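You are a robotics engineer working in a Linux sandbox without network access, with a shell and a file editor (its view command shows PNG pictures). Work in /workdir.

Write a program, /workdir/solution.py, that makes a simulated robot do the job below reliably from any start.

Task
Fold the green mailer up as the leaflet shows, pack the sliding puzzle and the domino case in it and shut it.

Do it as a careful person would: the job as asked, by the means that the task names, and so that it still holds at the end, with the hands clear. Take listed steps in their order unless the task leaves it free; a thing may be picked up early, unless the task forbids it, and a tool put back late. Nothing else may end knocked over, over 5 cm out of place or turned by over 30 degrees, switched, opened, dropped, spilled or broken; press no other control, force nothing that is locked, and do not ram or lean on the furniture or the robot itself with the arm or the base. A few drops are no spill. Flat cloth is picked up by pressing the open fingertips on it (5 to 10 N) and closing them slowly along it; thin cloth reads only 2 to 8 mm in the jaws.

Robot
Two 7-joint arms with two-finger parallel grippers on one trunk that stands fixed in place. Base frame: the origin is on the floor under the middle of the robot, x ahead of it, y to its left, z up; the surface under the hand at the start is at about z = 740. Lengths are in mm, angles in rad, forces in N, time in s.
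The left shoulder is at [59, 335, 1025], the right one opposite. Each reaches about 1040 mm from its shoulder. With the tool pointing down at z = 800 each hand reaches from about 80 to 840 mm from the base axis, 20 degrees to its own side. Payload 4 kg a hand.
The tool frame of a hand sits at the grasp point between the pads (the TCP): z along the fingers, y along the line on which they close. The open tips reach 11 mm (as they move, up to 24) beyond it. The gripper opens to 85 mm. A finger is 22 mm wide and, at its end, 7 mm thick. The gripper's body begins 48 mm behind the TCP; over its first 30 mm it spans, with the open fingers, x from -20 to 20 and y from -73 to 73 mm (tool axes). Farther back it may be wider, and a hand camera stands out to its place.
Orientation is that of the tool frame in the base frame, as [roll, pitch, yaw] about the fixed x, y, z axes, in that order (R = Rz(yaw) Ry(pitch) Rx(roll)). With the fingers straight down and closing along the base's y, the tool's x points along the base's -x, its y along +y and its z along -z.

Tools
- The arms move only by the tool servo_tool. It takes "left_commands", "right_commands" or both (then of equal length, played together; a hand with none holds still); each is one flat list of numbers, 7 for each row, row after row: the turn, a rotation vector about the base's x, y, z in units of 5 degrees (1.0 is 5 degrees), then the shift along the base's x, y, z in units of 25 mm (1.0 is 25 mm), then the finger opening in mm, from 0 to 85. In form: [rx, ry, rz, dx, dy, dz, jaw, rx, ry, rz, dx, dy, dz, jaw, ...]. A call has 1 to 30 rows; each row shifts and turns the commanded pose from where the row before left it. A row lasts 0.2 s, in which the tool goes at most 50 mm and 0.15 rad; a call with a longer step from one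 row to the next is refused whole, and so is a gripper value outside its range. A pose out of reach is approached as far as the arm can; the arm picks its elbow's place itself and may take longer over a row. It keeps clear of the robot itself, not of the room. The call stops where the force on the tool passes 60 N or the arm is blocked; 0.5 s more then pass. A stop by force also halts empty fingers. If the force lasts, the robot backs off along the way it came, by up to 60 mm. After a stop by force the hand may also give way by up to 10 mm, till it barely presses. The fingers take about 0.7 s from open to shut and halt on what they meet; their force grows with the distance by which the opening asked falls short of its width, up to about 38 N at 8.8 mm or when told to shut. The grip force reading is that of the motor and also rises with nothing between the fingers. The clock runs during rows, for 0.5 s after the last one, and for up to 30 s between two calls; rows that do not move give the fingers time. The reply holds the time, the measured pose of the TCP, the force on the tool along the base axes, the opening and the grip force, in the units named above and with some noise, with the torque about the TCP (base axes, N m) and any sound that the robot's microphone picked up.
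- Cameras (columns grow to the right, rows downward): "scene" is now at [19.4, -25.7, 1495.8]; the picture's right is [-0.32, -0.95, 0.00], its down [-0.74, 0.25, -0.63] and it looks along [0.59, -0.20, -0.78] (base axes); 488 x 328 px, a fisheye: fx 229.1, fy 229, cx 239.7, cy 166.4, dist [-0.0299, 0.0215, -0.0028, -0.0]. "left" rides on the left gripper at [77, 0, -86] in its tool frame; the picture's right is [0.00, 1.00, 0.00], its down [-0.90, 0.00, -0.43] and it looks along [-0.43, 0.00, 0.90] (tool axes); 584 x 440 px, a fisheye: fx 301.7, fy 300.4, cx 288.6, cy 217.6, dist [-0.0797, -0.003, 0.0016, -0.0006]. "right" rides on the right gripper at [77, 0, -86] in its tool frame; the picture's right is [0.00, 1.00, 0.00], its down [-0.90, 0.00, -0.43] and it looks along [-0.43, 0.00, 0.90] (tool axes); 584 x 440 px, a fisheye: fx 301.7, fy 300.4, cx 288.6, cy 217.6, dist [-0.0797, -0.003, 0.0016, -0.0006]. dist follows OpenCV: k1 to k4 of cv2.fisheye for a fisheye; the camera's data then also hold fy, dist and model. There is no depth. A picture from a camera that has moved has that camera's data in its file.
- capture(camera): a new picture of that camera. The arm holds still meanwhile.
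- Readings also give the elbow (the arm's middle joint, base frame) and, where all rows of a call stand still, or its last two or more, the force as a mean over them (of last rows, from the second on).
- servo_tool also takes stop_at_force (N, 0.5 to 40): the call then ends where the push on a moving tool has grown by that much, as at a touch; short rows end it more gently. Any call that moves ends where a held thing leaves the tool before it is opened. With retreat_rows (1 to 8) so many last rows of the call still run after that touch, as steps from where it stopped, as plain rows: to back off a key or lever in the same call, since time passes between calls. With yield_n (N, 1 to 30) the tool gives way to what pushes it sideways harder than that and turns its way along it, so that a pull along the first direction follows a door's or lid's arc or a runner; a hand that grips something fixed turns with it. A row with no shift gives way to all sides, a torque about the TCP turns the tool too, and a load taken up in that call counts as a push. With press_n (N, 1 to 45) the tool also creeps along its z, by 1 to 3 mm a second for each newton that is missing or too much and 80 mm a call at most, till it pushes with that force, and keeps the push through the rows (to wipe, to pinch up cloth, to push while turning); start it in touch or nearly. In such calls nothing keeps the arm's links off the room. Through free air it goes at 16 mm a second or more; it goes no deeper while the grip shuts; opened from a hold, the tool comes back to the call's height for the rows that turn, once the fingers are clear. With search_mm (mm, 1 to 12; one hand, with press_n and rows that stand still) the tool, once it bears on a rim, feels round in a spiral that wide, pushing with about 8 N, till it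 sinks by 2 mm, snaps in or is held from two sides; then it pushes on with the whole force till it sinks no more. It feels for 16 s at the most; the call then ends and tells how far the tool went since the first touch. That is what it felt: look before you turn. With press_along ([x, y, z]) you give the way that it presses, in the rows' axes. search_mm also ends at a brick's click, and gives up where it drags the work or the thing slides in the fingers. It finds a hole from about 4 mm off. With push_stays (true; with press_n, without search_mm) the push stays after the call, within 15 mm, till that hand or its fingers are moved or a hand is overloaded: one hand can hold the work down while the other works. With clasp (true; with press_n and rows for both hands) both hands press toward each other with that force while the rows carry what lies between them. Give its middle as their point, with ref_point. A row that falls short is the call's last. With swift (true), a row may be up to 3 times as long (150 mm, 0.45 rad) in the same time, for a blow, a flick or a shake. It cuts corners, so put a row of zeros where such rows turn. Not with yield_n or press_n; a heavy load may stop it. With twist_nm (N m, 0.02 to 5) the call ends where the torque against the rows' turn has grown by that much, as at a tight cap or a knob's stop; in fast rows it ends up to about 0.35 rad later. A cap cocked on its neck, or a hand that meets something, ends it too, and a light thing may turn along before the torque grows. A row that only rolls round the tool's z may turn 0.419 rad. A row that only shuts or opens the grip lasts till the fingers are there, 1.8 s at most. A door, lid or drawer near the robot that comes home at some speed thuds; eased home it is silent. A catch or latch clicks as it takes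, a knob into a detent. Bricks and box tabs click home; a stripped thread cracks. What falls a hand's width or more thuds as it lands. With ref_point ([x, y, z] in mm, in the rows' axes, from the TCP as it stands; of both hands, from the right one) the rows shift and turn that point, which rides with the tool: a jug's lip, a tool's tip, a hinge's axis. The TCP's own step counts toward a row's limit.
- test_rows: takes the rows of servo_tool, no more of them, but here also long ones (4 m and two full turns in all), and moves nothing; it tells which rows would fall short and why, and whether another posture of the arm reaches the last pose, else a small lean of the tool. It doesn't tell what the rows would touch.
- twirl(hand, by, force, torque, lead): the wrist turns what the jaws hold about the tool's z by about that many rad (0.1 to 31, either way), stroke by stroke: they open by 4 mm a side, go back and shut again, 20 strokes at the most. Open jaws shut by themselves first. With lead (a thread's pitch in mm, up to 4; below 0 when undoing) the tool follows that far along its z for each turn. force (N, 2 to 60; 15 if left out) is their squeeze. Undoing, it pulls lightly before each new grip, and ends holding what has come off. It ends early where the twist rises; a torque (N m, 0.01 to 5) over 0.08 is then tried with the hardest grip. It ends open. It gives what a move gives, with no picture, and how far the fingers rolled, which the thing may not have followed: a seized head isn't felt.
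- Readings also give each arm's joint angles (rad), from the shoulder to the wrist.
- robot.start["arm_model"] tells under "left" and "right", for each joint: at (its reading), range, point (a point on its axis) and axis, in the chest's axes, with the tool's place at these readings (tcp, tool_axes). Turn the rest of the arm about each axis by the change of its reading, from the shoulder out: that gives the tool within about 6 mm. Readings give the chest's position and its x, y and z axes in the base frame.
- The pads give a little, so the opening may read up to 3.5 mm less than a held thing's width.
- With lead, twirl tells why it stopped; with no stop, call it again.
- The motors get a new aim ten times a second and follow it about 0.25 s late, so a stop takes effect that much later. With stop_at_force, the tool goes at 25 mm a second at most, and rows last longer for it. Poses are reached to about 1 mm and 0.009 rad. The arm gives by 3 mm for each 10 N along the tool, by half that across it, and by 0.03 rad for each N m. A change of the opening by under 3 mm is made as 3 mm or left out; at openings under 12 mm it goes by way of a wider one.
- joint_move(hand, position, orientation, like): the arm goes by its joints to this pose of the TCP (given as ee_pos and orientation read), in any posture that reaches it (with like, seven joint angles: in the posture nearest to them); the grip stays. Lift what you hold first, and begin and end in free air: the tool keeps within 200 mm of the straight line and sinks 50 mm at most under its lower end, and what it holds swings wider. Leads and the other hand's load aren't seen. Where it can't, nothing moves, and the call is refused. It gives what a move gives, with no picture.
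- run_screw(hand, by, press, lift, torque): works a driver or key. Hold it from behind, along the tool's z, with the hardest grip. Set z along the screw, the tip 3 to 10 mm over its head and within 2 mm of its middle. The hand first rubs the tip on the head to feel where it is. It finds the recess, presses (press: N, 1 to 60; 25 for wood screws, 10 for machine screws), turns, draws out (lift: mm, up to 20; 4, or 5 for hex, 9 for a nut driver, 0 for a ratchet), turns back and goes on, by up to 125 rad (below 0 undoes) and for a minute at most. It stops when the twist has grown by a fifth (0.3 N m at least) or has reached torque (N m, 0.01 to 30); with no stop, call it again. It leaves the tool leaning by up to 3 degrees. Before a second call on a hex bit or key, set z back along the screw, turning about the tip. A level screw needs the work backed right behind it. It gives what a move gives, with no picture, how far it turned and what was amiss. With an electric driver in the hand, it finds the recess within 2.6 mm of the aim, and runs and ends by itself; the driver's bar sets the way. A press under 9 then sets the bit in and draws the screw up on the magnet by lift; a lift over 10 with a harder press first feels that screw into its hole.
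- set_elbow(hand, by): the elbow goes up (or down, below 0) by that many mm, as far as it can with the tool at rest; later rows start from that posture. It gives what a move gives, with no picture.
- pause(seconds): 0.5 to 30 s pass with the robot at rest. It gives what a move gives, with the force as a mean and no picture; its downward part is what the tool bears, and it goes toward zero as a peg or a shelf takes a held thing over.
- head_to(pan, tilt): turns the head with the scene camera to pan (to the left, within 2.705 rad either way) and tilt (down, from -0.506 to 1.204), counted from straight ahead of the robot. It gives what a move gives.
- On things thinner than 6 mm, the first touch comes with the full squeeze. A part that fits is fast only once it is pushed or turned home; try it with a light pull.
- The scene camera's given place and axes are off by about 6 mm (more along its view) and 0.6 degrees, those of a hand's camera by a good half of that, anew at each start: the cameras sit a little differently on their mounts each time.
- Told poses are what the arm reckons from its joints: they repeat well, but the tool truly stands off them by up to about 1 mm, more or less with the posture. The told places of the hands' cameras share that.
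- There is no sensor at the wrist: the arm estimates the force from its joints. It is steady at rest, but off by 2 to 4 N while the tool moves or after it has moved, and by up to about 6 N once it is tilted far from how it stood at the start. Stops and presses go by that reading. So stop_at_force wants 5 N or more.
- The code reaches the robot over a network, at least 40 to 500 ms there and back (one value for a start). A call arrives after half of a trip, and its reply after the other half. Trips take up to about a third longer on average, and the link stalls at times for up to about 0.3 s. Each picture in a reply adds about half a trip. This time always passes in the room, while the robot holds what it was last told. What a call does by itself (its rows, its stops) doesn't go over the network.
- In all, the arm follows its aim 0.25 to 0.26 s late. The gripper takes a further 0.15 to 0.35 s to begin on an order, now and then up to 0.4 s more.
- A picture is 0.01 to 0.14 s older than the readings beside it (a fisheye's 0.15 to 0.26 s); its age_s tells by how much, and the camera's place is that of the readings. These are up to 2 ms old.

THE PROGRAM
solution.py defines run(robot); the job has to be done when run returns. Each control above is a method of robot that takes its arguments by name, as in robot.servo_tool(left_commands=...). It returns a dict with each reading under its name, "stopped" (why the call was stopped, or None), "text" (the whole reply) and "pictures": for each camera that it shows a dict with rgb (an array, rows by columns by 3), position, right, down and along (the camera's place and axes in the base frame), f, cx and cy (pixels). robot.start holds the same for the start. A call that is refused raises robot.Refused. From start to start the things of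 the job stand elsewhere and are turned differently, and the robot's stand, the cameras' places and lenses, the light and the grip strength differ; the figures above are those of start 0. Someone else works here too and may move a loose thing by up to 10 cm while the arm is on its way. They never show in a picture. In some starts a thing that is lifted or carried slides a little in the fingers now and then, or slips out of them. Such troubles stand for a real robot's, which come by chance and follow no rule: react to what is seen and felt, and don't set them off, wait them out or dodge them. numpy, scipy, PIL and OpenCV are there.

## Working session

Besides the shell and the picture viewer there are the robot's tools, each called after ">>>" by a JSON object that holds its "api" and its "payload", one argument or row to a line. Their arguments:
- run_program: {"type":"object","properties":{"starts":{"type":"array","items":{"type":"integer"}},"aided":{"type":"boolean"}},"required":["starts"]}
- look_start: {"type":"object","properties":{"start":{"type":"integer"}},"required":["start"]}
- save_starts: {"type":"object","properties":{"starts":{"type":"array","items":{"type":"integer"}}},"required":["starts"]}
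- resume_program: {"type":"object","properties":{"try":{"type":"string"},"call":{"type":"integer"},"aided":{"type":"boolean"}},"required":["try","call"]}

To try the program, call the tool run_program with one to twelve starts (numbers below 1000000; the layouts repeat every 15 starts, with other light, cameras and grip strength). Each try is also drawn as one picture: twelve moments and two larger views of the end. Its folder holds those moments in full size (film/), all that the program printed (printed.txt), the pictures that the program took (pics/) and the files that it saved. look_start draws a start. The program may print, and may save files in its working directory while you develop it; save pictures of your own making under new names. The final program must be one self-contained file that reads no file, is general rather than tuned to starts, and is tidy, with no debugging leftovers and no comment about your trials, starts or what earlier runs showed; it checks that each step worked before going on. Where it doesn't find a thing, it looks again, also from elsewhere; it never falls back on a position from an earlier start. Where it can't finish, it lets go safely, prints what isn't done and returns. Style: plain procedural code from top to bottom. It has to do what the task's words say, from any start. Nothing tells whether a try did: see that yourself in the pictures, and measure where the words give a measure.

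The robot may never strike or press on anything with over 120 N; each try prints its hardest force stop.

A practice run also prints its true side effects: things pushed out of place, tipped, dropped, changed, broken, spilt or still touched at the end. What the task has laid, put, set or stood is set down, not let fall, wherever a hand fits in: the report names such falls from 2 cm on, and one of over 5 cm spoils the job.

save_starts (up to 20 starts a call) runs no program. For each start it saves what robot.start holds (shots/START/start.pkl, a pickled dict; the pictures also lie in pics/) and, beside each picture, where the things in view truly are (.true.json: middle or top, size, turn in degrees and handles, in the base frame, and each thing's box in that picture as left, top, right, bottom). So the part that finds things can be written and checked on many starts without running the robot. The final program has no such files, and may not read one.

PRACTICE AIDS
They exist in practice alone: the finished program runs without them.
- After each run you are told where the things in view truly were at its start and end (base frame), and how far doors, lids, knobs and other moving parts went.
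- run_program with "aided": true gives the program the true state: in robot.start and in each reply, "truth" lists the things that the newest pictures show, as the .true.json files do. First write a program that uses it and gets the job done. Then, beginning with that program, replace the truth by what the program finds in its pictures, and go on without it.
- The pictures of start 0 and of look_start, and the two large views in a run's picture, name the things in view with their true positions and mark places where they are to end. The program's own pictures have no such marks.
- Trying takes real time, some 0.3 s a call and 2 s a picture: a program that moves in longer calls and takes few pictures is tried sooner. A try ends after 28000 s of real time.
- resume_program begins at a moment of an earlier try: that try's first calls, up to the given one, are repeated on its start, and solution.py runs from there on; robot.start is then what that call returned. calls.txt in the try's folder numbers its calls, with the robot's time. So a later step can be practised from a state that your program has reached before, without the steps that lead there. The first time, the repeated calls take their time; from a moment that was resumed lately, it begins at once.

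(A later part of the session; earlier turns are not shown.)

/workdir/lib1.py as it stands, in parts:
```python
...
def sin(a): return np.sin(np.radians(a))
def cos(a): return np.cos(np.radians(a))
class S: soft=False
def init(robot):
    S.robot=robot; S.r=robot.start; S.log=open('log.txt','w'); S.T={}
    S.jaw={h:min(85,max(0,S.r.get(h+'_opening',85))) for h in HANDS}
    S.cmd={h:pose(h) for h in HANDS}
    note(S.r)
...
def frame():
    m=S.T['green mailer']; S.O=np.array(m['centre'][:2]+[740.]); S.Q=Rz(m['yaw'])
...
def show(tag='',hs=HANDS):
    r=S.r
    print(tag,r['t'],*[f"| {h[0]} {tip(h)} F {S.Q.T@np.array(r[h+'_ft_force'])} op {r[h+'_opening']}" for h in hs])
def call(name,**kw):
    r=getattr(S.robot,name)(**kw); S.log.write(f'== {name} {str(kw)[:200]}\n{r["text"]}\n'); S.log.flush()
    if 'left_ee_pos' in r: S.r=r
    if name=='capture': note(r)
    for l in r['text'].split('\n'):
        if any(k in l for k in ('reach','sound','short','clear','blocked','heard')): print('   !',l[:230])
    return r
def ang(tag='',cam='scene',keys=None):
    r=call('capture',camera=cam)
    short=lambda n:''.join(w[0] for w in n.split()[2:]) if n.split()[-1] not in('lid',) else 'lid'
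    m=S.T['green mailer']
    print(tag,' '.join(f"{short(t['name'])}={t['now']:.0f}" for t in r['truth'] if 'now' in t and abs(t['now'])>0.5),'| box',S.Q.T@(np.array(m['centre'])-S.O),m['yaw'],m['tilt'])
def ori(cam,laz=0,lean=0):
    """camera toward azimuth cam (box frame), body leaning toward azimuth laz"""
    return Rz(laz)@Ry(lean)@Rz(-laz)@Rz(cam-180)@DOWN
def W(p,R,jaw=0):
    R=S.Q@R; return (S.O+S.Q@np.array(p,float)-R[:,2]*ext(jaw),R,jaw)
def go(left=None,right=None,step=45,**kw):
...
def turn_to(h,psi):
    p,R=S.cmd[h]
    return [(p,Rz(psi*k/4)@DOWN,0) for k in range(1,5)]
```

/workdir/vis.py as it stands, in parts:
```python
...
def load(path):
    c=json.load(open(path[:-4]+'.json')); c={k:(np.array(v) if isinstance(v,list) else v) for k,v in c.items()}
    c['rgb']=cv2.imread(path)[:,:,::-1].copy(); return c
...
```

```bash
cd /workdir
python3 -c "import matplotlib; print(matplotlib.__version__)"; python3 -c "import mujoco" ; which gcc g++ cc
cat lib1.py > solution.py; cat >> solution.py <<'E'
def run(robot):
    init(robot); frame(); S.soft=True
    go(left=turn_to('left',270),right=turn_to('right',-270))
    for lean in (0,15,30):
        go(left=W([-100,0,150],ori(180,180,lean)),right=W([100,0,150],ori(0,0,lean)))
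        go(left=W([-30,0,150],ori(180,180,lean)))
        r=call('test_rows',right_commands=[0,0,0,*(S.Q@[-4/25,0,0]),0]*30); print(lean,r['text'][:400])
    # side flap by friction
    L=ori(180,180,25); R=ori(0,0,0)
    go(left=[W([30,0,150],L),W([30,0,20],L)],right=[W([245,0,150],R),W([245,0,15],R)])
    go(left=W([30,0,-5],L),step=8); show('hold')
    f=lambda u,z:W([u+11,0,z],R)
    go(right=f(230,-0.5),step=5); show('down',['right'])
    go(right=f(214,-0.5),step=4); show('push')
    for z in (5,10,20,30,45,60):
        go(right=f(214-z*z/264,z),step=4); show(f'z{z}',['right']); ang('  ','left')
    go(right=f(240,60)); ang('free','left')
E
```

```text
Traceback (most recent call last):
  File "<string>", line 1, in <module>
    import matplotlib; print(matplotlib.__version__)
    ^^^^^^^^^^^^^^^^^
ModuleNotFoundError: No module named 'matplotlib'
which: no gcc in (/usr/local/sbin:/usr/local/bin:/usr/sbin:/usr/bin:/sbin:/bin)
which: no g++ in (/usr/local/sbin:/usr/local/bin:/usr/sbin:/usr/bin:/sbin:/bin)
which: no cc in (/usr/local/sbin:/usr/local/bin:/usr/sbin:/usr/bin:/sbin:/bin)
```

>>> {"api": "run_program", "payload": {
  "starts": [4],
  "aided": true
}}

```text
start 4: the program ran to its end; ended at 39 s after 29 calls; force stops 0; side effects: order box is still touched; picture: runs/016_start4/film.png
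truly, at the start (base frame, mm): green mailer middle [556.0, 120.0, 741.0], turned -83.0 degrees; sliding puzzle middle [480.0, -189.0, 754.0], turned -114.0 degrees; green mailer inside top [560.0, 120.0, 743.0], turned -83.0 degrees; domino case middle [573.0, -239.0, 754.0], turned -121.0 degrees; order board middle [529.0, -215.0, 742.0], turned -118.0 degrees; green mailer left outer wall middle [542.0, 239.0, 741.0], turned to -0.0 degrees (shut 90.0, open 0.0); green mailer left front ear middle [459.0, 218.0, 741.0], turned to -0.0 degrees (shut 90.0, open 0.0); green mailer front wall middle [471.0, 109.0, 741.0], turned to 0.0 degrees (shut 90.0, open 0.0); green mailer left wall top middle [537.0, 274.0, 741.0], turned to 0.0 degrees (shut 90.0, open 0.0); green mailer left back ear middle [627.0, 238.0, 741.0], turned to 0.0 degrees (shut 90.0, open 0.0); green mailer left inner wall middle [533.0, 308.0, 741.0], turned to 0.0 degrees (shut 90.0, open 0.0); green mailer back wall middle [642.0, 131.0, 741.0], turned to -0.0 degrees (shut 90.0, open 0.0); green mailer right inner wall middle [580.0, -68.0, 741.0], turned to 0.0 degrees (shut 90.0, open 0.0); green mailer right wall top middle [575.0, -34.0, 741.0], turned to 0.0 degrees (shut 90.0, open 0.0); green mailer right front ear middle [486.0, 1.0, 741.0], turned to -0.0 degrees (shut 90.0, open 0.0); green mailer right outer wall middle [571.0, 1.0, 741.0], turned to -0.0 degrees (shut 90.0, open 0.0)
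truly, at the end (base frame, mm): green mailer middle [557.0, 120.0, 741.0], turned -83.0 degrees; sliding puzzle middle [480.0, -189.0, 754.0], turned -114.0 degrees; green mailer inside top [561.0, 120.0, 743.0], turned -83.0 degrees; domino case middle [573.0, -239.0, 754.0], turned -121.0 degrees; green mailer front wall middle [472.0, 109.0, 742.0], turned to 0.0 degrees (shut 90.0, open 0.0); green mailer back wall middle [642.0, 130.0, 741.0], turned to 0.0 degrees (shut 90.0, open 0.0); green mailer right inner wall middle [580.0, -68.0, 742.0], turned to 0.1 degrees (shut 90.0, open 0.0); green mailer right outer wall middle [571.0, 1.0, 742.0], turned to 0.4 degrees (shut 90.0, open 0.0); green mailer right front ear middle [486.0, 1.0, 742.0], turned to 0.0 degrees (shut 90.0, open 0.0); green mailer right wall top middle [576.0, -34.0, 742.0], turned to -0.1 degrees (shut 90.0, open 0.0); green mailer right back ear middle [654.0, 22.0, 742.0], turned to 0.0 degrees (shut 90.0, open 0.0); order board middle [529.0, -215.0, 742.0], turned -118.0 degrees; green mailer left outer wall middle [542.0, 239.0, 742.0], turned to 0.0 degrees (shut 90.0, open 0.0); green mailer left front ear middle [459.0, 217.0, 742.0], turned to 0.0 degrees (shut 90.0, open 0.0); green mailer left back ear middle [627.0, 238.0, 742.0], turned to 0.0 degrees (shut 90.0, open 0.0); green mailer lid middle [726.0, 141.0, 741.0], turned to -0.0 degrees (shut 90.0, open 0.0)
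truly, parts that move: green mailer left outer wall turns from 90 (shut) to 0 (open) degrees: -0 at the start, -0 to -0 on the way, 0 at the end; green mailer left front ear turns from 90 (shut) to 0 (open) degrees: -0 at the start, -0 to -0 on the way, 0 at the end; green mailer front wall turns from 90 (shut) to 0 (open) degrees: 0 at the start, 0 to 0 on the way, 0 at the end; green mailer left wall top turns from 90 (shut) to 0 (open) degrees: 0 at the start, 0 to 0 on the way, 0 at the end; green mailer left back ear turns from 90 (shut) to 0 (open) degrees: 0 at the start, 0 to 0 on the way, 0 at the end; green mailer left inner wall turns from 90 (shut) to 0 (open) degrees: 0 at the start, 0 to 0 on the way, 0 at the end; green mailer back wall turns from 90 (shut) to 0 (open) degrees: -0 at the start, -0 to -0 on the way, 0 at the end; green mailer right inner wall turns from 90 (shut) to 0 (open) degrees: 0 at the start, 0 to 7.8 on the way, 0.1 at the end
   ! right hand would fall short: row 8, 9, 10, 11, 12, 13, 14, 15, 16, 17, 18, 19, 20, 21, 22, 23, 24, 25, 26, 27, 28, 29, 30 (row 8: the arm would meet the other arm; short by 4.0 mm and 0.0 rad; no clear posture reaches the last pos
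0 right hand would fall short: row 8, 9, 10, 11, 12, 13, 14, 15, 16, 17, 18, 19, 20, 21, 22, 23, 24, 25, 26, 27, 28, 29, 30 (row 8: the arm would meet the other arm; short by 4.0 mm and 0.0 rad; no clear posture reaches the last pose from here; it does with the tool turned by [0.07, -0.524, 0.0] rad about the base axes)
   ! every row is in reach
15 every row is in reach
   ! every row is in reach
30 every row is in reach
hold 22.0 | l [29.7  0.   6.8] F [-3.6 -6.3 23.7] op 0.0 | r [245.3  -0.5  15.7] F [ 2.   0.8 -0.8] op 0.0
down 23.6 | r [241.1   0.2  -0.3] F [ 1.7 -0.4  0. ] op 0.0
push 25.2 | l [29.7  0.1  6.8] F [-3.5 -6.1 23.2] op 0.0 | r [230.   -0.2   0.2] F [ 8.6 -0.5  2.5] op 0.0
z5 26.4 | r [230.   -0.2   4. ] F [ 8.8  0.7 -0.2] op 0.0
   rwt=1 row=1 | box [0.1 1.  1. ] -83.0 0
z10 28.0 | r [229.5  -0.3   9.9] F [ 8.4 -0.1  0.7] op 0.0
   riw=2 rwt=2 row=2 | box [0.1 1.  1. ] -83.0 0
z20 29.9 | r [227.8  -0.2  19.7] F [ 7.9 -2.1 -0.7] op 0.0
   riw=6 rwt=6 row=3 | box [0.1 1.  1. ] -83.0 0
z30 31.7 | r [225.6   0.1  29.5] F [ 7.9 -1.1 -0.1] op 0.0
   riw=8 rwt=8 row=5 | box [0.1 1.  1. ] -83.0 0
z45 33.8 | r [217.6   0.2  45.5] F [ 3.  -1.1 -2.3] op 0.0
    | box [0.1 1.  1. ] -83.0 0
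z60 36.2 | r [211.2   0.2  60.7] F [ 2.6 -0.5 -1. ] op 0.0
    | box [0.1 1.  1. ] -83.0 0
free  | box [0.1 1.  1. ] -83.0 0
```

```bash
cd /workdir
cat > geo.py <<'E'
import numpy as np
from scipy.spatial.transform import Rotation as Rot
def _mirror(poly): return [(-u,v) for u,v in poly][::-1]
def _sym(half): return half+_mirror(half)
PANELS={'base':(None,(0,0),(1,0),_sym([(88.2,-54.6),(88.2,54.6)])),
 'front wall':('base',(0,-54.6),(-1,0),_sym([(0,-106),(7,-109),(10,-116.5),(85,-116.5),(85,-54.6)])),
 'back wall':('base',(0,54.6),(1,0),_sym([(85,54.6),(85,118.3)])),
 'lid':('back wall',(0,118.3),(1,0),_sym([(77,118.3),(77,223)])),
 'tuck flap':('lid',(0,223),(1,0),_sym([(71.5,223),(71.5,261),(66,274),(53,280)]))}
for side,s in (('right',1),('left',-1)):
    m=(lambda p:p) if s>0 else _mirror
    for name,parent,u,poly in (
      ('front ear','front wall',85,[(85,-114.5),(112,-113),(135,-99),(135,-60),(132,-57),(85,-57)]),
      ('back ear','back wall',85,[(85,57),(132,57),(135,60),(135,99),(112,113),(85,115)]),
      ('outer wall','base',88.2,[(88.2,-55.3),(151.4,-55.3),(151.4,55.3),(88.2,55.3)]),
      ('wall top',side+' outer wall',151.4,[(151.4,-52),(158,-52),(158,52),(151.4,52)]),
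      ('inner wall',side+' wall top',158,[(158,-52),(220,-48),(220,48),(158,52)]),
      ('lid wing','lid',77,[(77,120),(92,123),(107,133),(120,148),(131,165),(131,198),(77,216)])):
        PANELS[side+' '+name]=(parent,(s*u,0),(0,-s),m(poly))
def placed(name,ang):
    """(R,t): flat coords (u,v,0) -> box frame"""
    parent,o,ax,_=PANELS[name]
    if parent is None: return np.eye(3),np.array([0,0,1.3])
    R,t=placed(parent,ang); o=np.array([*o,0.]); Q=Rot.from_rotvec(np.radians(ang.get(name,0))*np.array([*ax,0.])).as_matrix()
    return R@Q, t+R@(o-Q@o)
def ext(w): return np.sqrt(57.5**2-(37-(85.4-w)/2)**2)-33.2
def _prism(poly,x0,x1,d):
    import cv2
    poly=np.array(poly,float); pts=[]
    for a,b in zip(poly,np.roll(poly,-1,0)):
        n=int(np.linalg.norm(b-a)/d)+1; pts+=list(a+(b-a)*np.arange(n)[:,None]/n)
    pts=np.array(pts); xs=np.linspace(x0,x1,int((x1-x0)/d)+2)
    out=[np.c_[np.full(len(pts),x),pts] for x in xs]
    lo,hi=poly.min(0),poly.max(0); g=np.array([(y,h) for y in np.arange(lo[0],hi[0],d) for h in np.arange(lo[1],hi[1],d) if cv2.pointPolygonTest(poly.astype(np.float32),(float(y),float(h)),False)>0]).reshape(-1,2)
    out+=[np.c_[np.full(len(g),x),g] for x in (x0,x1)]
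    return np.vstack(out)
_C={}
def gripper(w,d=2.0):
    key=(round(w),d)
    if key in _C: return _C[key]
    y,h=round(w)/2,-ext(round(w)); k=w/85
    def bar(a,b,t):
        a,b=np.array(a),np.array(b); n=(b-a)[::-1]*[1,-1]; n=n/np.linalg.norm(n)*t/2; return [a+n,b+n,b-n,a-n]
    e=(56+6*k,66+24*k)
    parts=[('pad',[(y,h),(y+4.5,h),(y+6.5,h+2),(y+6.5,h+38),(y,h+38)],-11,11),
           ('fol',[(y+6.5,h+7),(y+12,h+7),(y+14,h+41),(y+6.5,h+41)],-9,9),
           ('knu',[(y+1,h+40),(y+14,h+41),(y+28,h+46),(y+31,h+55),(y+2,h+58)],-13.5,13.5),
           ('lnk',bar((y+7.5,h+49),(13,77),12),-17.5,17.5),('cpl',bar((y+25,h+51),e,14),-13,13),('drv',bar((31,83),e,14),-10,10)]
    G={n:_prism(p,a,b,d) for n,p,a,b in parts}; G={n:np.vstack([P,P*[1,-1,1]]) for n,P in G.items()}
    G['palm']=_prism([(-22,48),(22,48),(40,75),(38,100),(-38,100),(-40,75)],-20,20,d)
    t,z=np.meshgrid(np.linspace(0,6.28,int(230/d)),np.arange(92,330,d)); G['body']=np.c_[37*np.cos(t).ravel(),37*np.sin(t).ravel(),z.ravel()]
    G['box']=_prism([(-18,77),(18,77),(18,126),(-18,126)],-56,-32,d)
    G['cam']=_prism([(-20,80),(20,80),(20,118),(-20,118)],60,97,d)
    G['mod']=_prism([(-45,125),(45,125),(45,192),(-45,192)],37,80,d)
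    _C[key]={n:P*[1,1,-1] for n,P in G.items()}; return _C[key]
def inside(poly,q):
    poly=np.array(poly,float); a=poly[None]; b=np.roll(poly,-1,0)[None]; x,y=q[:,:1],q[:,1:2]
    with np.errstate(all='ignore'):
        return (((a[...,1]>y)!=(b[...,1]>y))&(x<a[...,0]+(y-a[...,1])*(b[...,0]-a[...,0])/(b[...,1]-a[...,1]))).sum(1)%2==1
def panel_pts(name,d):
    if (name,d) not in _C:
        poly=np.array(PANELS[name][3]); lo,hi=poly.min(0),poly.max(0)
        g=np.stack(np.meshgrid(np.arange(lo[0]+.01,hi[0],d),np.arange(lo[1]+.01,hi[1],d)),-1).reshape(-1,2); g=g[inside(poly,g)]
        _C[name,d]=np.c_[g,np.zeros(len(g))]
    return _C[name,d]
def box_pts(ang,d=2.0):
    out={}
    for n in PANELS:
        R,t=placed(n,ang); out[n]=panel_pts(n,d)@R.T+t
    return out
def clearance(ang,hands,lim=6):
    """hands: {name:(tcp,R,w)} in box frame; lists near pairs"""
    from scipy.spatial import cKDTree
    B=box_pts(ang); names=list(B); lab=np.concatenate([[i]*len(B[n]) for i,n in enumerate(names)]); T=cKDTree(np.vstack(list(B.values()))); out=[]; HP={}
    for h,(p,R,w) in hands.items():
        G={n:P@R.T+p for n,P in gripper(w).items()}; HP[h]=np.vstack(list(G.values()))
        for n,P in G.items():
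            d,i=T.query(P,distance_upper_bound=lim+1.3); ok=np.isfinite(d)
            for l in set(lab[i[ok]]): out.append(f"{h[0]}.{n}-{''.join(x[0] for x in names[l].split())}:{d[ok][lab[i[ok]]==l].min()-1.3:.0f}")
            if P[:,2].min()<lim and n!='pad': out.append(f'{h[0]}.{n}-table:{P[:,2].min():.0f}')
    if len(HP)==2:
        a,b=HP.values(); d=cKDTree(a).query(b[::3],distance_upper_bound=25)[0].min()
        if d<25: out.append(f'hands:{d:.0f}')
    return ' '.join(out)
def render(ang,hands,views=((270,0),(0,0),(300,35)),k=1.3,size=(480,330),centre=(0,20,90),box=None):
    import cv2
    P=[];C=[]
    for i,(n,X) in enumerate(box_pts(ang,0.7).items()):
        if box is not None: X=X@box[0].T+box[1]
        P.append(X); C.append(np.tile(cv2.cvtColor(np.uint8([[[(i*37)%180,150,220]]]),cv2.COLOR_HSV2BGR)[0,0],(len(X),1)))
    for h,(p,R,w) in hands.items():
        for j,(n,X) in enumerate(gripper(w,1.0).items()):
            P.append(X@R.T+p); g=40+(j*37)%110; C.append(np.tile([g+(40 if h=='left' else 0),g,g+(40 if h=='right' else 0)],(len(X),1)))
    P=np.vstack(P)-centre; C=np.vstack(C).astype(np.uint8); out=[]
    for az,el in views:
        a,e=np.radians([az,el]); n=np.array([np.cos(a)*np.cos(e),np.sin(a)*np.cos(e),np.sin(e)]); r=np.array([-np.sin(a),np.cos(a),0]); u=np.cross(n,r)
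        o=np.argsort(P@n); x=(P@r*k+size[0]/2).astype(int)[o]; y=(size[1]/2-P@u*k).astype(int)[o]; ok=(x>=0)&(x<size[0]-1)&(y>=0)&(y<size[1]-1)
        im=np.full((size[1],size[0],3),255,np.uint8); x,y,c=x[ok],y[ok],C[o][ok]
        xx=np.stack([x,x+1,x,x+1],1).ravel(); yy=np.stack([y,y,y+1,y+1],1).ravel(); im[yy,xx]=np.repeat(c,4,0); im[:,-1]=0; im[-1]=0; out.append(im)
    return np.hstack(out)
E
cat > rp.py <<'E'
"""replay: python3 rp.py run_dir [indices] -> v/r.png"""
import sys,pickle,glob,cv2,numpy as np
from geo import *
d=sorted(glob.glob('runs/*'))[-1] if sys.argv[1]=='-' else glob.glob(f'runs/{sys.argv[1]}*')[0]
R=pickle.load(open(d+'/states.pkl','rb')); idx=[int(i) for i in sys.argv[2].split(',')] if len(sys.argv)>2 else range(len(R))
views=eval(sys.argv[3]) if len(sys.argv)>3 else ((270,0),(0,0),(300,35))
rows=[]
for i in idx:
    tag,ang,hands=R[i]; im=render(ang,hands,views); cv2.putText(im,f'{i} {tag}',(5,15),0,0.5,(0,0,200)); rows.append(im); print(i,tag,clearance(ang,hands,3))
cv2.imwrite('v/r.png',np.vstack(rows))
E
python3 -c "
from geo import *; import cv2
exec(open('lib1.py').read())
S.O=np.zeros(3);S.Q=np.eye(3)
ang={'front wall':76,'back wall':76,'right back ear':140,'left outer wall':90,'left wall top':45,'left inner wall':45}
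H={'right':W([50,22,10],ori(270,0,50)),'left':W([-40,0,2.6],ori(180,180,10))}
print(clearance(ang,H)); cv2.imwrite('v/r.png',render(ang,H))
"
```

```text
r.pad-b:4 r.pad-rbe:-1 r.fol-b:3 r.fol-rbe:-1 r.fol-table:5 r.box-rlw:-1 l.pad-b:-0 l.fol-b:5 l.knu-liw:6 l.lnk-liw:-1 l.cpl-liw:-1 l.palm-liw:-0
```

View /workdir/v/r.png

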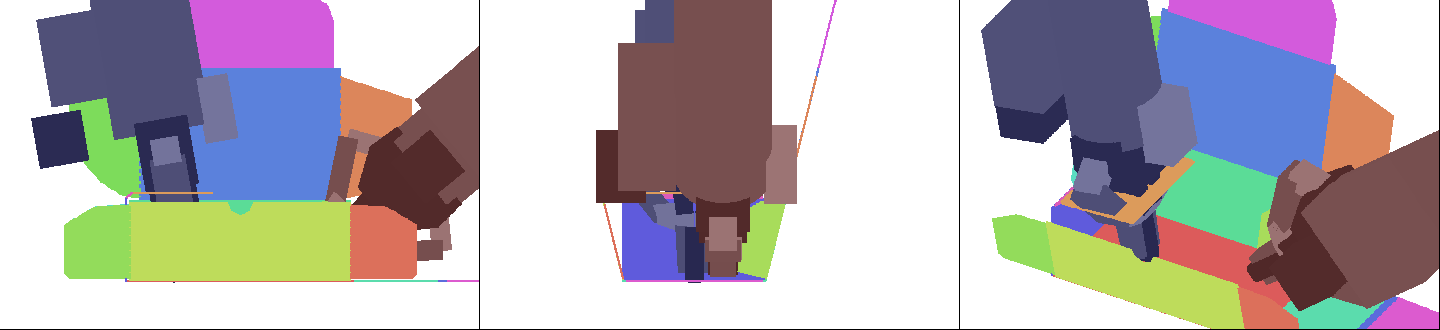

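```bash
cd /workdir && ls && cat lib1.py
```

```text
geo.py
kin.py
lib0.py
lib1.py
pics
rp.py
runs
shots
solution.py
start0
tr.py
v
vis.py
import numpy as np, cv2
from scipy.spatial.transform import Rotation as Rot
np.set_printoptions(precision=1, suppress=True, linewidth=200)
DOWN=np.diag([-1.0,1.0,-1.0]); HANDS=('left','right')
def Rx(a): return Rot.from_euler('x',a,degrees=True).as_matrix()
def Ry(a): return Rot.from_euler('y',a,degrees=True).as_matrix()
def Rz(a): return Rot.from_euler('z',a,degrees=True).as_matrix()
def sin(a): return np.sin(np.radians(a))
def cos(a): return np.cos(np.radians(a))
class S: soft=False
def init(robot):
    S.robot=robot; S.r=robot.start; S.log=open('log.txt','w'); S.T={}
    S.jaw={h:min(85,max(0,S.r.get(h+'_opening',85))) for h in HANDS}
    S.cmd={h:pose(h) for h in HANDS}
    note(S.r)
def note(r):
    for t in r.get('truth',[]): S.T[t['name'].replace('green mailer ','')]=t
def frame():
    m=S.T['green mailer']; S.O=np.array(m['centre'][:2]+[740.]); S.Q=Rz(m['yaw'])
def pose(h):
    return np.array(S.r[h+'_ee_pos'],float), Rot.from_euler('xyz',S.r[h+'_orientation']).as_matrix()
def ext(w): return np.sqrt(57.5**2-(37-(85.4-w)/2)**2)-33.2
def tip(h):
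    p,R=pose(h); return S.Q.T@(p+R[:,2]*ext(S.r[h+'_opening'])-S.O)
def show(tag='',hs=HANDS):
    r=S.r
    print(tag,r['t'],*[f"| {h[0]} {tip(h)} F {S.Q.T@np.array(r[h+'_ft_force'])} op {r[h+'_opening']}" for h in hs])
def call(name,**kw):
    r=getattr(S.robot,name)(**kw); S.log.write(f'== {name} {str(kw)[:200]}\n{r["text"]}\n'); S.log.flush()
    if 'left_ee_pos' in r: S.r=r
    if name=='capture': note(r)
    for l in r['text'].split('\n'):
        if any(k in l for k in ('reach','sound','short','clear','blocked','heard')): print('   !',l[:230])
    return r
def ang(tag='',cam='scene',keys=None):
    r=call('capture',camera=cam)
    short=lambda n:''.join(w[0] for w in n.split()[2:]) if n.split()[-1] not in('lid',) else 'lid'
    m=S.T['green mailer']
    print(tag,' '.join(f"{short(t['name'])}={t['now']:.0f}" for t in r['truth'] if 'now' in t and abs(t['now'])>0.5),'| box',S.Q.T@(np.array(m['centre'])-S.O),m['yaw'],m['tilt'])
def ori(cam,laz=0,lean=0):
    """camera toward azimuth cam (box frame), body leaning toward azimuth laz"""
    return Rz(laz)@Ry(lean)@Rz(-laz)@Rz(cam-180)@DOWN
def W(p,R,jaw=0):
    R=S.Q@R; return (S.O+S.Q@np.array(p,float)-R[:,2]*ext(jaw),R,jaw)
def go(left=None,right=None,step=45,**kw):
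    ways={h:(w if isinstance(w,list) else [w]) for h,w in (('left',left),('right',right)) if w is not None}
    N=max(len(w) for w in ways.values()); rows={h:[] for h in ways}; cur={h:S.cmd[h] for h in ways}; ends={h:[] for h in ways}
    for i in range(N):
        seg={}; n=1
        for h,w in ways.items():
            p,R,j=w[min(i,len(w)-1)]; d=p-cur[h][0]; a=Rot.from_matrix(R@cur[h][1].T).as_rotvec(); seg[h]=(d,a,j,cur[h]); cur[h]=(p,R)
            n=max(n,int(np.ceil(max(np.linalg.norm(d)/step,np.linalg.norm(a)/0.14)-1e-6)))
        for h,(d,a,j,c) in seg.items():
            for k in range(n):
                rows[h].append([float(x) for x in list(np.degrees(a)/5/n)+list(d/25/n)+[j]])
                ends[h].append((c[0]+d*(k+1)/n,Rot.from_rotvec(a*(k+1)/n).as_matrix()@c[1]))
    M=len(next(iter(rows.values())))
    for i in range(0,M,30):
        r=call('servo_tool',**{h+'_commands':sum(rows[h][i:i+30],[]) for h in rows},**kw)
        for h in rows: S.cmd[h]=ends[h][min(i+30,M)-1]; S.jaw[h]=rows[h][min(i+30,M)-1][6]
        if r['stopped'] or 'as far as the arm can' in r['text']:
            if r['stopped']: print('   !',r['stopped'][:100])
            for h in rows: S.cmd[h]=pose(h)
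            if kw.get("stop_at_force") or S.soft: return False
            raise SystemExit
    return True
def turn_to(h,psi):
    p,R=S.cmd[h]
    return [(p,Rz(psi*k/4)@DOWN,0) for k in range(1,5)]
```

```bash
cd /workdir && cat geo.py && cat rp.py && cat vis.py && cat kin.py && cat tr.py
```

```text
import numpy as np
from scipy.spatial.transform import Rotation as Rot
def _mirror(poly): return [(-u,v) for u,v in poly][::-1]
def _sym(half): return half+_mirror(half)
PANELS={'base':(None,(0,0),(1,0),_sym([(88.2,-54.6),(88.2,54.6)])),
 'front wall':('base',(0,-54.6),(-1,0),_sym([(0,-106),(7,-109),(10,-116.5),(85,-116.5),(85,-54.6)])),
 'back wall':('base',(0,54.6),(1,0),_sym([(85,54.6),(85,118.3)])),
 'lid':('back wall',(0,118.3),(1,0),_sym([(77,118.3),(77,223)])),
 'tuck flap':('lid',(0,223),(1,0),_sym([(71.5,223),(71.5,261),(66,274),(53,280)]))}
for side,s in (('right',1),('left',-1)):
    m=(lambda p:p) if s>0 else _mirror
    for name,parent,u,poly in (
      ('front ear','front wall',85,[(85,-114.5),(112,-113),(135,-99),(135,-60),(132,-57),(85,-57)]),
      ('back ear','back wall',85,[(85,57),(132,57),(135,60),(135,99),(112,113),(85,115)]),
      ('outer wall','base',88.2,[(88.2,-55.3),(151.4,-55.3),(151.4,55.3),(88.2,55.3)]),
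      ('wall top',side+' outer wall',151.4,[(151.4,-52),(158,-52),(158,52),(151.4,52)]),
      ('inner wall',side+' wall top',158,[(158,-52),(220,-48),(220,48),(158,52)]),
      ('lid wing','lid',77,[(77,120),(92,123),(107,133),(120,148),(131,165),(131,198),(77,216)])):
        PANELS[side+' '+name]=(parent,(s*u,0),(0,-s),m(poly))
def placed(name,ang):
    """(R,t): flat coords (u,v,0) -> box frame"""
    parent,o,ax,_=PANELS[name]
    if parent is None: return np.eye(3),np.array([0,0,1.3])
    R,t=placed(parent,ang); o=np.array([*o,0.]); Q=Rot.from_rotvec(np.radians(ang.get(name,0))*np.array([*ax,0.])).as_matrix()
    return R@Q, t+R@(o-Q@o)
def ext(w): return np.sqrt(57.5**2-(37-(85.4-w)/2)**2)-33.2
def _prism(poly,x0,x1,d):
    import cv2
    poly=np.array(poly,float); pts=[]
    for a,b in zip(poly,np.roll(poly,-1,0)):
        n=int(np.linalg.norm(b-a)/d)+1; pts+=list(a+(b-a)*np.arange(n)[:,None]/n)
    pts=np.array(pts); xs=np.linspace(x0,x1,int((x1-x0)/d)+2)
    out=[np.c_[np.full(len(pts),x),pts] for x in xs]
    lo,hi=poly.min(0),poly.max(0); g=np.array([(y,h) for y in np.arange(lo[0],hi[0],d) for h in np.arange(lo[1],hi[1],d) if cv2.pointPolygonTest(poly.astype(np.float32),(float(y),float(h)),False)>0]).reshape(-1,2)
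    out+=[np.c_[np.full(len(g),x),g] for x in (x0,x1)]
    return np.vstack(out)
_C={}
def gripper(w,d=2.0):
    key=(round(w),d)
    if key in _C: return _C[key]
    y,h=round(w)/2,-ext(round(w)); k=w/85
    def bar(a,b,t):
        a,b=np.array(a),np.array(b); n=(b-a)[::-1]*[1,-1]; n=n/np.linalg.norm(n)*t/2; return [a+n,b+n,b-n,a-n]
    e=(56+6*k,66+24*k)
    parts=[('pad',[(y,h),(y+4.5,h),(y+6.5,h+2),(y+6.5,h+38),(y,h+38)],-11,11),
           ('fol',[(y+6.5,h+7),(y+12,h+7),(y+14,h+41),(y+6.5,h+41)],-9,9),
           ('knu',[(y+1,h+40),(y+14,h+41),(y+28,h+46),(y+31,h+55),(y+2,h+58)],-13.5,13.5),
           ('lnk',bar((y+7.5,h+49),(13,77),12),-17.5,17.5),('cpl',bar((y+25,h+51),e,14),-13,13),('drv',bar((31,83),e,14),-10,10)]
    G={n:_prism(p,a,b,d) for n,p,a,b in parts}; G={n:np.vstack([P,P*[1,-1,1]]) for n,P in G.items()}
    G['palm']=_prism([(-22,48),(22,48),(40,75),(38,100),(-38,100),(-40,75)],-20,20,d)
    t,z=np.meshgrid(np.linspace(0,6.28,int(230/d)),np.arange(92,330,d)); G['body']=np.c_[37*np.cos(t).ravel(),37*np.sin(t).ravel(),z.ravel()]
    G['box']=_prism([(-18,77),(18,77),(18,126),(-18,126)],-56,-32,d)
    G['cam']=_prism([(-20,80),(20,80),(20,118),(-20,118)],60,97,d)
    G['mod']=_prism([(-45,125),(45,125),(45,192),(-45,192)],37,80,d)
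    _C[key]={n:P*[1,1,-1] for n,P in G.items()}; return _C[key]
def inside(poly,q):
    poly=np.array(poly,float); a=poly[None]; b=np.roll(poly,-1,0)[None]; x,y=q[:,:1],q[:,1:2]
    with np.errstate(all='ignore'):
        return (((a[...,1]>y)!=(b[...,1]>y))&(x<a[...,0]+(y-a[...,1])*(b[...,0]-a[...,0])/(b[...,1]-a[...,1]))).sum(1)%2==1
def panel_pts(name,d):
    if (name,d) not in _C:
        poly=np.array(PANELS[name][3]); lo,hi=poly.min(0),poly.max(0)
        g=np.stack(np.meshgrid(np.arange(lo[0]+.01,hi[0],d),np.arange(lo[1]+.01,hi[1],d)),-1).reshape(-1,2); g=g[inside(poly,g)]
        _C[name,d]=np.c_[g,np.zeros(len(g))]
    return _C[name,d]
def box_pts(ang,d=2.0):
    out={}
    for n in PANELS:
        R,t=placed(n,ang); out[n]=panel_pts(n,d)@R.T+t
    return out
def clearance(ang,hands,lim=6):
    """hands: {name:(tcp,R,w)} in box frame; lists near pairs"""
    from scipy.spatial import cKDTree
    B=box_pts(ang); names=list(B); lab=np.concatenate([[i]*len(B[n]) for i,n in enumerate(names)]); T=cKDTree(np.vstack(list(B.values()))); out=[]; HP={}
    for h,(p,R,w) in hands.items():
        G={n:P@R.T+p for n,P in gripper(w).items()}; HP[h]=np.vstack(list(G.values()))
        for n,P in G.items():
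            d,i=T.query(P,distance_upper_bound=lim+1.3); ok=np.isfinite(d)
            for l in set(lab[i[ok]]): out.append(f"{h[0]}.{n}-{''.join(x[0] for x in names[l].split())}:{d[ok][lab[i[ok]]==l].min()-1.3:.0f}")
            if P[:,2].min()<lim and n!='pad': out.append(f'{h[0]}.{n}-table:{P[:,2].min():.0f}')
    if len(HP)==2:
        a,b=HP.values(); d=cKDTree(a).query(b[::3],distance_upper_bound=25)[0].min()
        if d<25: out.append(f'hands:{d:.0f}')
    return ' '.join(out)
def render(ang,hands,views=((270,0),(0,0),(300,35)),k=1.3,size=(480,330),centre=(0,20,90),box=None):
    import cv2
    P=[];C=[]
    for i,(n,X) in enumerate(box_pts(ang,0.7).items()):
        if box is not None: X=X@box[0].T+box[1]
        P.append(X); C.append(np.tile(cv2.cvtColor(np.uint8([[[(i*37)%180,150,220]]]),cv2.COLOR_HSV2BGR)[0,0],(len(X),1)))
    for h,(p,R,w) in hands.items():
        for j,(n,X) in enumerate(gripper(w,1.0).items()):
            P.append(X@R.T+p); g=40+(j*37)%110; C.append(np.tile([g+(40 if h=='left' else 0),g,g+(40 if h=='right' else 0)],(len(X),1)))
    P=np.vstack(P)-centre; C=np.vstack(C).astype(np.uint8); out=[]
    for az,el in views:
        a,e=np.radians([az,el]); n=np.array([np.cos(a)*np.cos(e),np.sin(a)*np.cos(e),np.sin(e)]); r=np.array([-np.sin(a),np.cos(a),0]); u=np.cross(n,r)
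        o=np.argsort(P@n); x=(P@r*k+size[0]/2).astype(int)[o]; y=(size[1]/2-P@u*k).astype(int)[o]; ok=(x>=0)&(x<size[0]-1)&(y>=0)&(y<size[1]-1)
        im=np.full((size[1],size[0],3),255,np.uint8); x,y,c=x[ok],y[ok],C[o][ok]
        xx=np.stack([x,x+1,x,x+1],1).ravel(); yy=np.stack([y,y,y+1,y+1],1).ravel(); im[yy,xx]=np.repeat(c,4,0); im[:,-1]=0; im[-1]=0; out.append(im)
    return np.hstack(out)
"""replay: python3 rp.py run_dir [indices] -> v/r.png"""
import sys,pickle,glob,cv2,numpy as np
from geo import *
d=sorted(glob.glob('runs/*'))[-1] if sys.argv[1]=='-' else glob.glob(f'runs/{sys.argv[1]}*')[0]
R=pickle.load(open(d+'/states.pkl','rb')); idx=[int(i) for i in sys.argv[2].split(',')] if len(sys.argv)>2 else range(len(R))
views=eval(sys.argv[3]) if len(sys.argv)>3 else ((270,0),(0,0),(300,35))
rows=[]
for i in idx:
    tag,ang,hands=R[i]; im=render(ang,hands,views); cv2.putText(im,f'{i} {tag}',(5,15),0,0.5,(0,0,200)); rows.append(im); print(i,tag,clearance(ang,hands,3))
cv2.imwrite('v/r.png',np.vstack(rows))
import numpy as np, cv2, json
def load(path):
    c=json.load(open(path[:-4]+'.json')); c={k:(np.array(v) if isinstance(v,list) else v) for k,v in c.items()}
    c['rgb']=cv2.imread(path)[:,:,::-1].copy(); return c
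def project(c,P):
    d=np.asarray(P,float)-c['position']
    x,y,z=d@c['right'],d@c['down'],d@c['along']
    r=np.hypot(x,y)+1e-9; t=np.arctan2(r,z); k=c['dist']
    td=t*(1+k[0]*t**2+k[1]*t**4+k[2]*t**6+k[3]*t**8)
    return np.stack([c['cx']+c['f']*td*x/r,c['cy']+c['fy']*td*y/r],-1)
def plane(c,O,U,V,ur,vr,s):
    u=np.arange(ur[0],ur[1],1/s); v=np.arange(vr[1],vr[0],-1/s)
    P=np.array(O)+u[None,:,None]*np.array(U)+v[:,None,None]*np.array(V)
    q=project(c,P).astype(np.float32)
    return cv2.remap(c['rgb'],q[...,0],q[...,1],cv2.INTER_CUBIC)
import numpy as np, pickle
from scipy.spatial.transform import Rotation as Rot
AM=pickle.load(open('/workdir/shots/0/start.pkl','rb'))['arm_model']
def rotv(a,t):
    K=np.array([[0,-a[2],a[1]],[a[2],0,-a[0]],[-a[1],a[0],0]]); return np.eye(3)+np.sin(t)*K+(1-np.cos(t))*K@K
def fk(h,q):
    m=AM[h]; R=np.eye(3); t=np.array([0,0,1025.]); P=[];A=[]
    for i in range(7):
        a=np.array(m['axis'][i]); a=a/np.linalg.norm(a); p=np.array(m['point'][i])
        P.append(R@p+t);A.append(R@a)
        Q=rotv(a,q[i]-m['at'][i]); t=t+R@(p-Q@p); R=R@Q
    return R@np.array(m['tcp'])+t, R@np.array(m['tool_axes']).T, np.array(P),np.array(A)
def ik(h,p,R,q0=None,it=60):
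    q=np.array(AM[h]['at'] if q0 is None else q0,float); lo,hi=np.array(AM[h]['range']).T
    for _ in range(it):
        x,Q,P,A=fk(h,q)
        e=np.r_[(p-x)/300,Rot.from_matrix(R@Q.T).as_rotvec()]
        if np.abs(e).max()<1e-4: break
        J=np.vstack([np.cross(A,x-P).T/300,A.T])
        dq=J.T@np.linalg.solve(J@J.T+1e-3*np.eye(6),e)
        q=np.clip(q+dq*min(1,0.3/np.abs(dq).max()),lo,hi)
    return q,np.linalg.norm(p-x),np.degrees(np.linalg.norm(e[3:]))
if __name__=='__main__':
    np.set_printoptions(precision=2,suppress=True)
    print(fk('left',[0.04, 0.639, -0.264, 1.693, 0.915, 0.346, 2.142])[:3])
import json,sys,numpy as np,pickle
def truth(s):
    T={}
    for c in ['scene','left','right']:
        for t in json.load(open(f'shots/{s}/pics/000_{c}.true.json'))['things']:
            T[t['name']]=t
    return T
if __name__=='__main__':
  for s in range(15):
    T=truth(s)
    d=pickle.load(open(f'shots/{s}/start.pkl','rb'))
    print(s,[(k[:6],T[k]['centre'],T[k]['size'],T[k]['yaw']) for k in ['green mailer','sliding puzzle','domino case'] if k in T], T['green mailer inside']['size'],d['chest position'])
  names=set()
  for s in range(15): names|=set(truth(s))
  print(names)
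  for s in [0,1,2]:
    T=truth(s); m=T['green mailer']; a=np.radians(m['yaw']); R=np.array([[np.cos(a),-np.sin(a)],[np.sin(a),np.cos(a)]]); c=np.array(m['centre'][:2])
    for k,t in T.items():
        if 'pivot' in t:
            f=lambda p: np.round(R.T@(np.array(p[:2])-c),1)
            print(s,k,'piv',f(t['pivot']),t['pivot'][2],'cen',f(t['centre']),'h',[f(h) for h in t.get('handles',[])],'ax',np.round(R.T@np.array(t['axis'][:2]),2),t['shut_open'])
```

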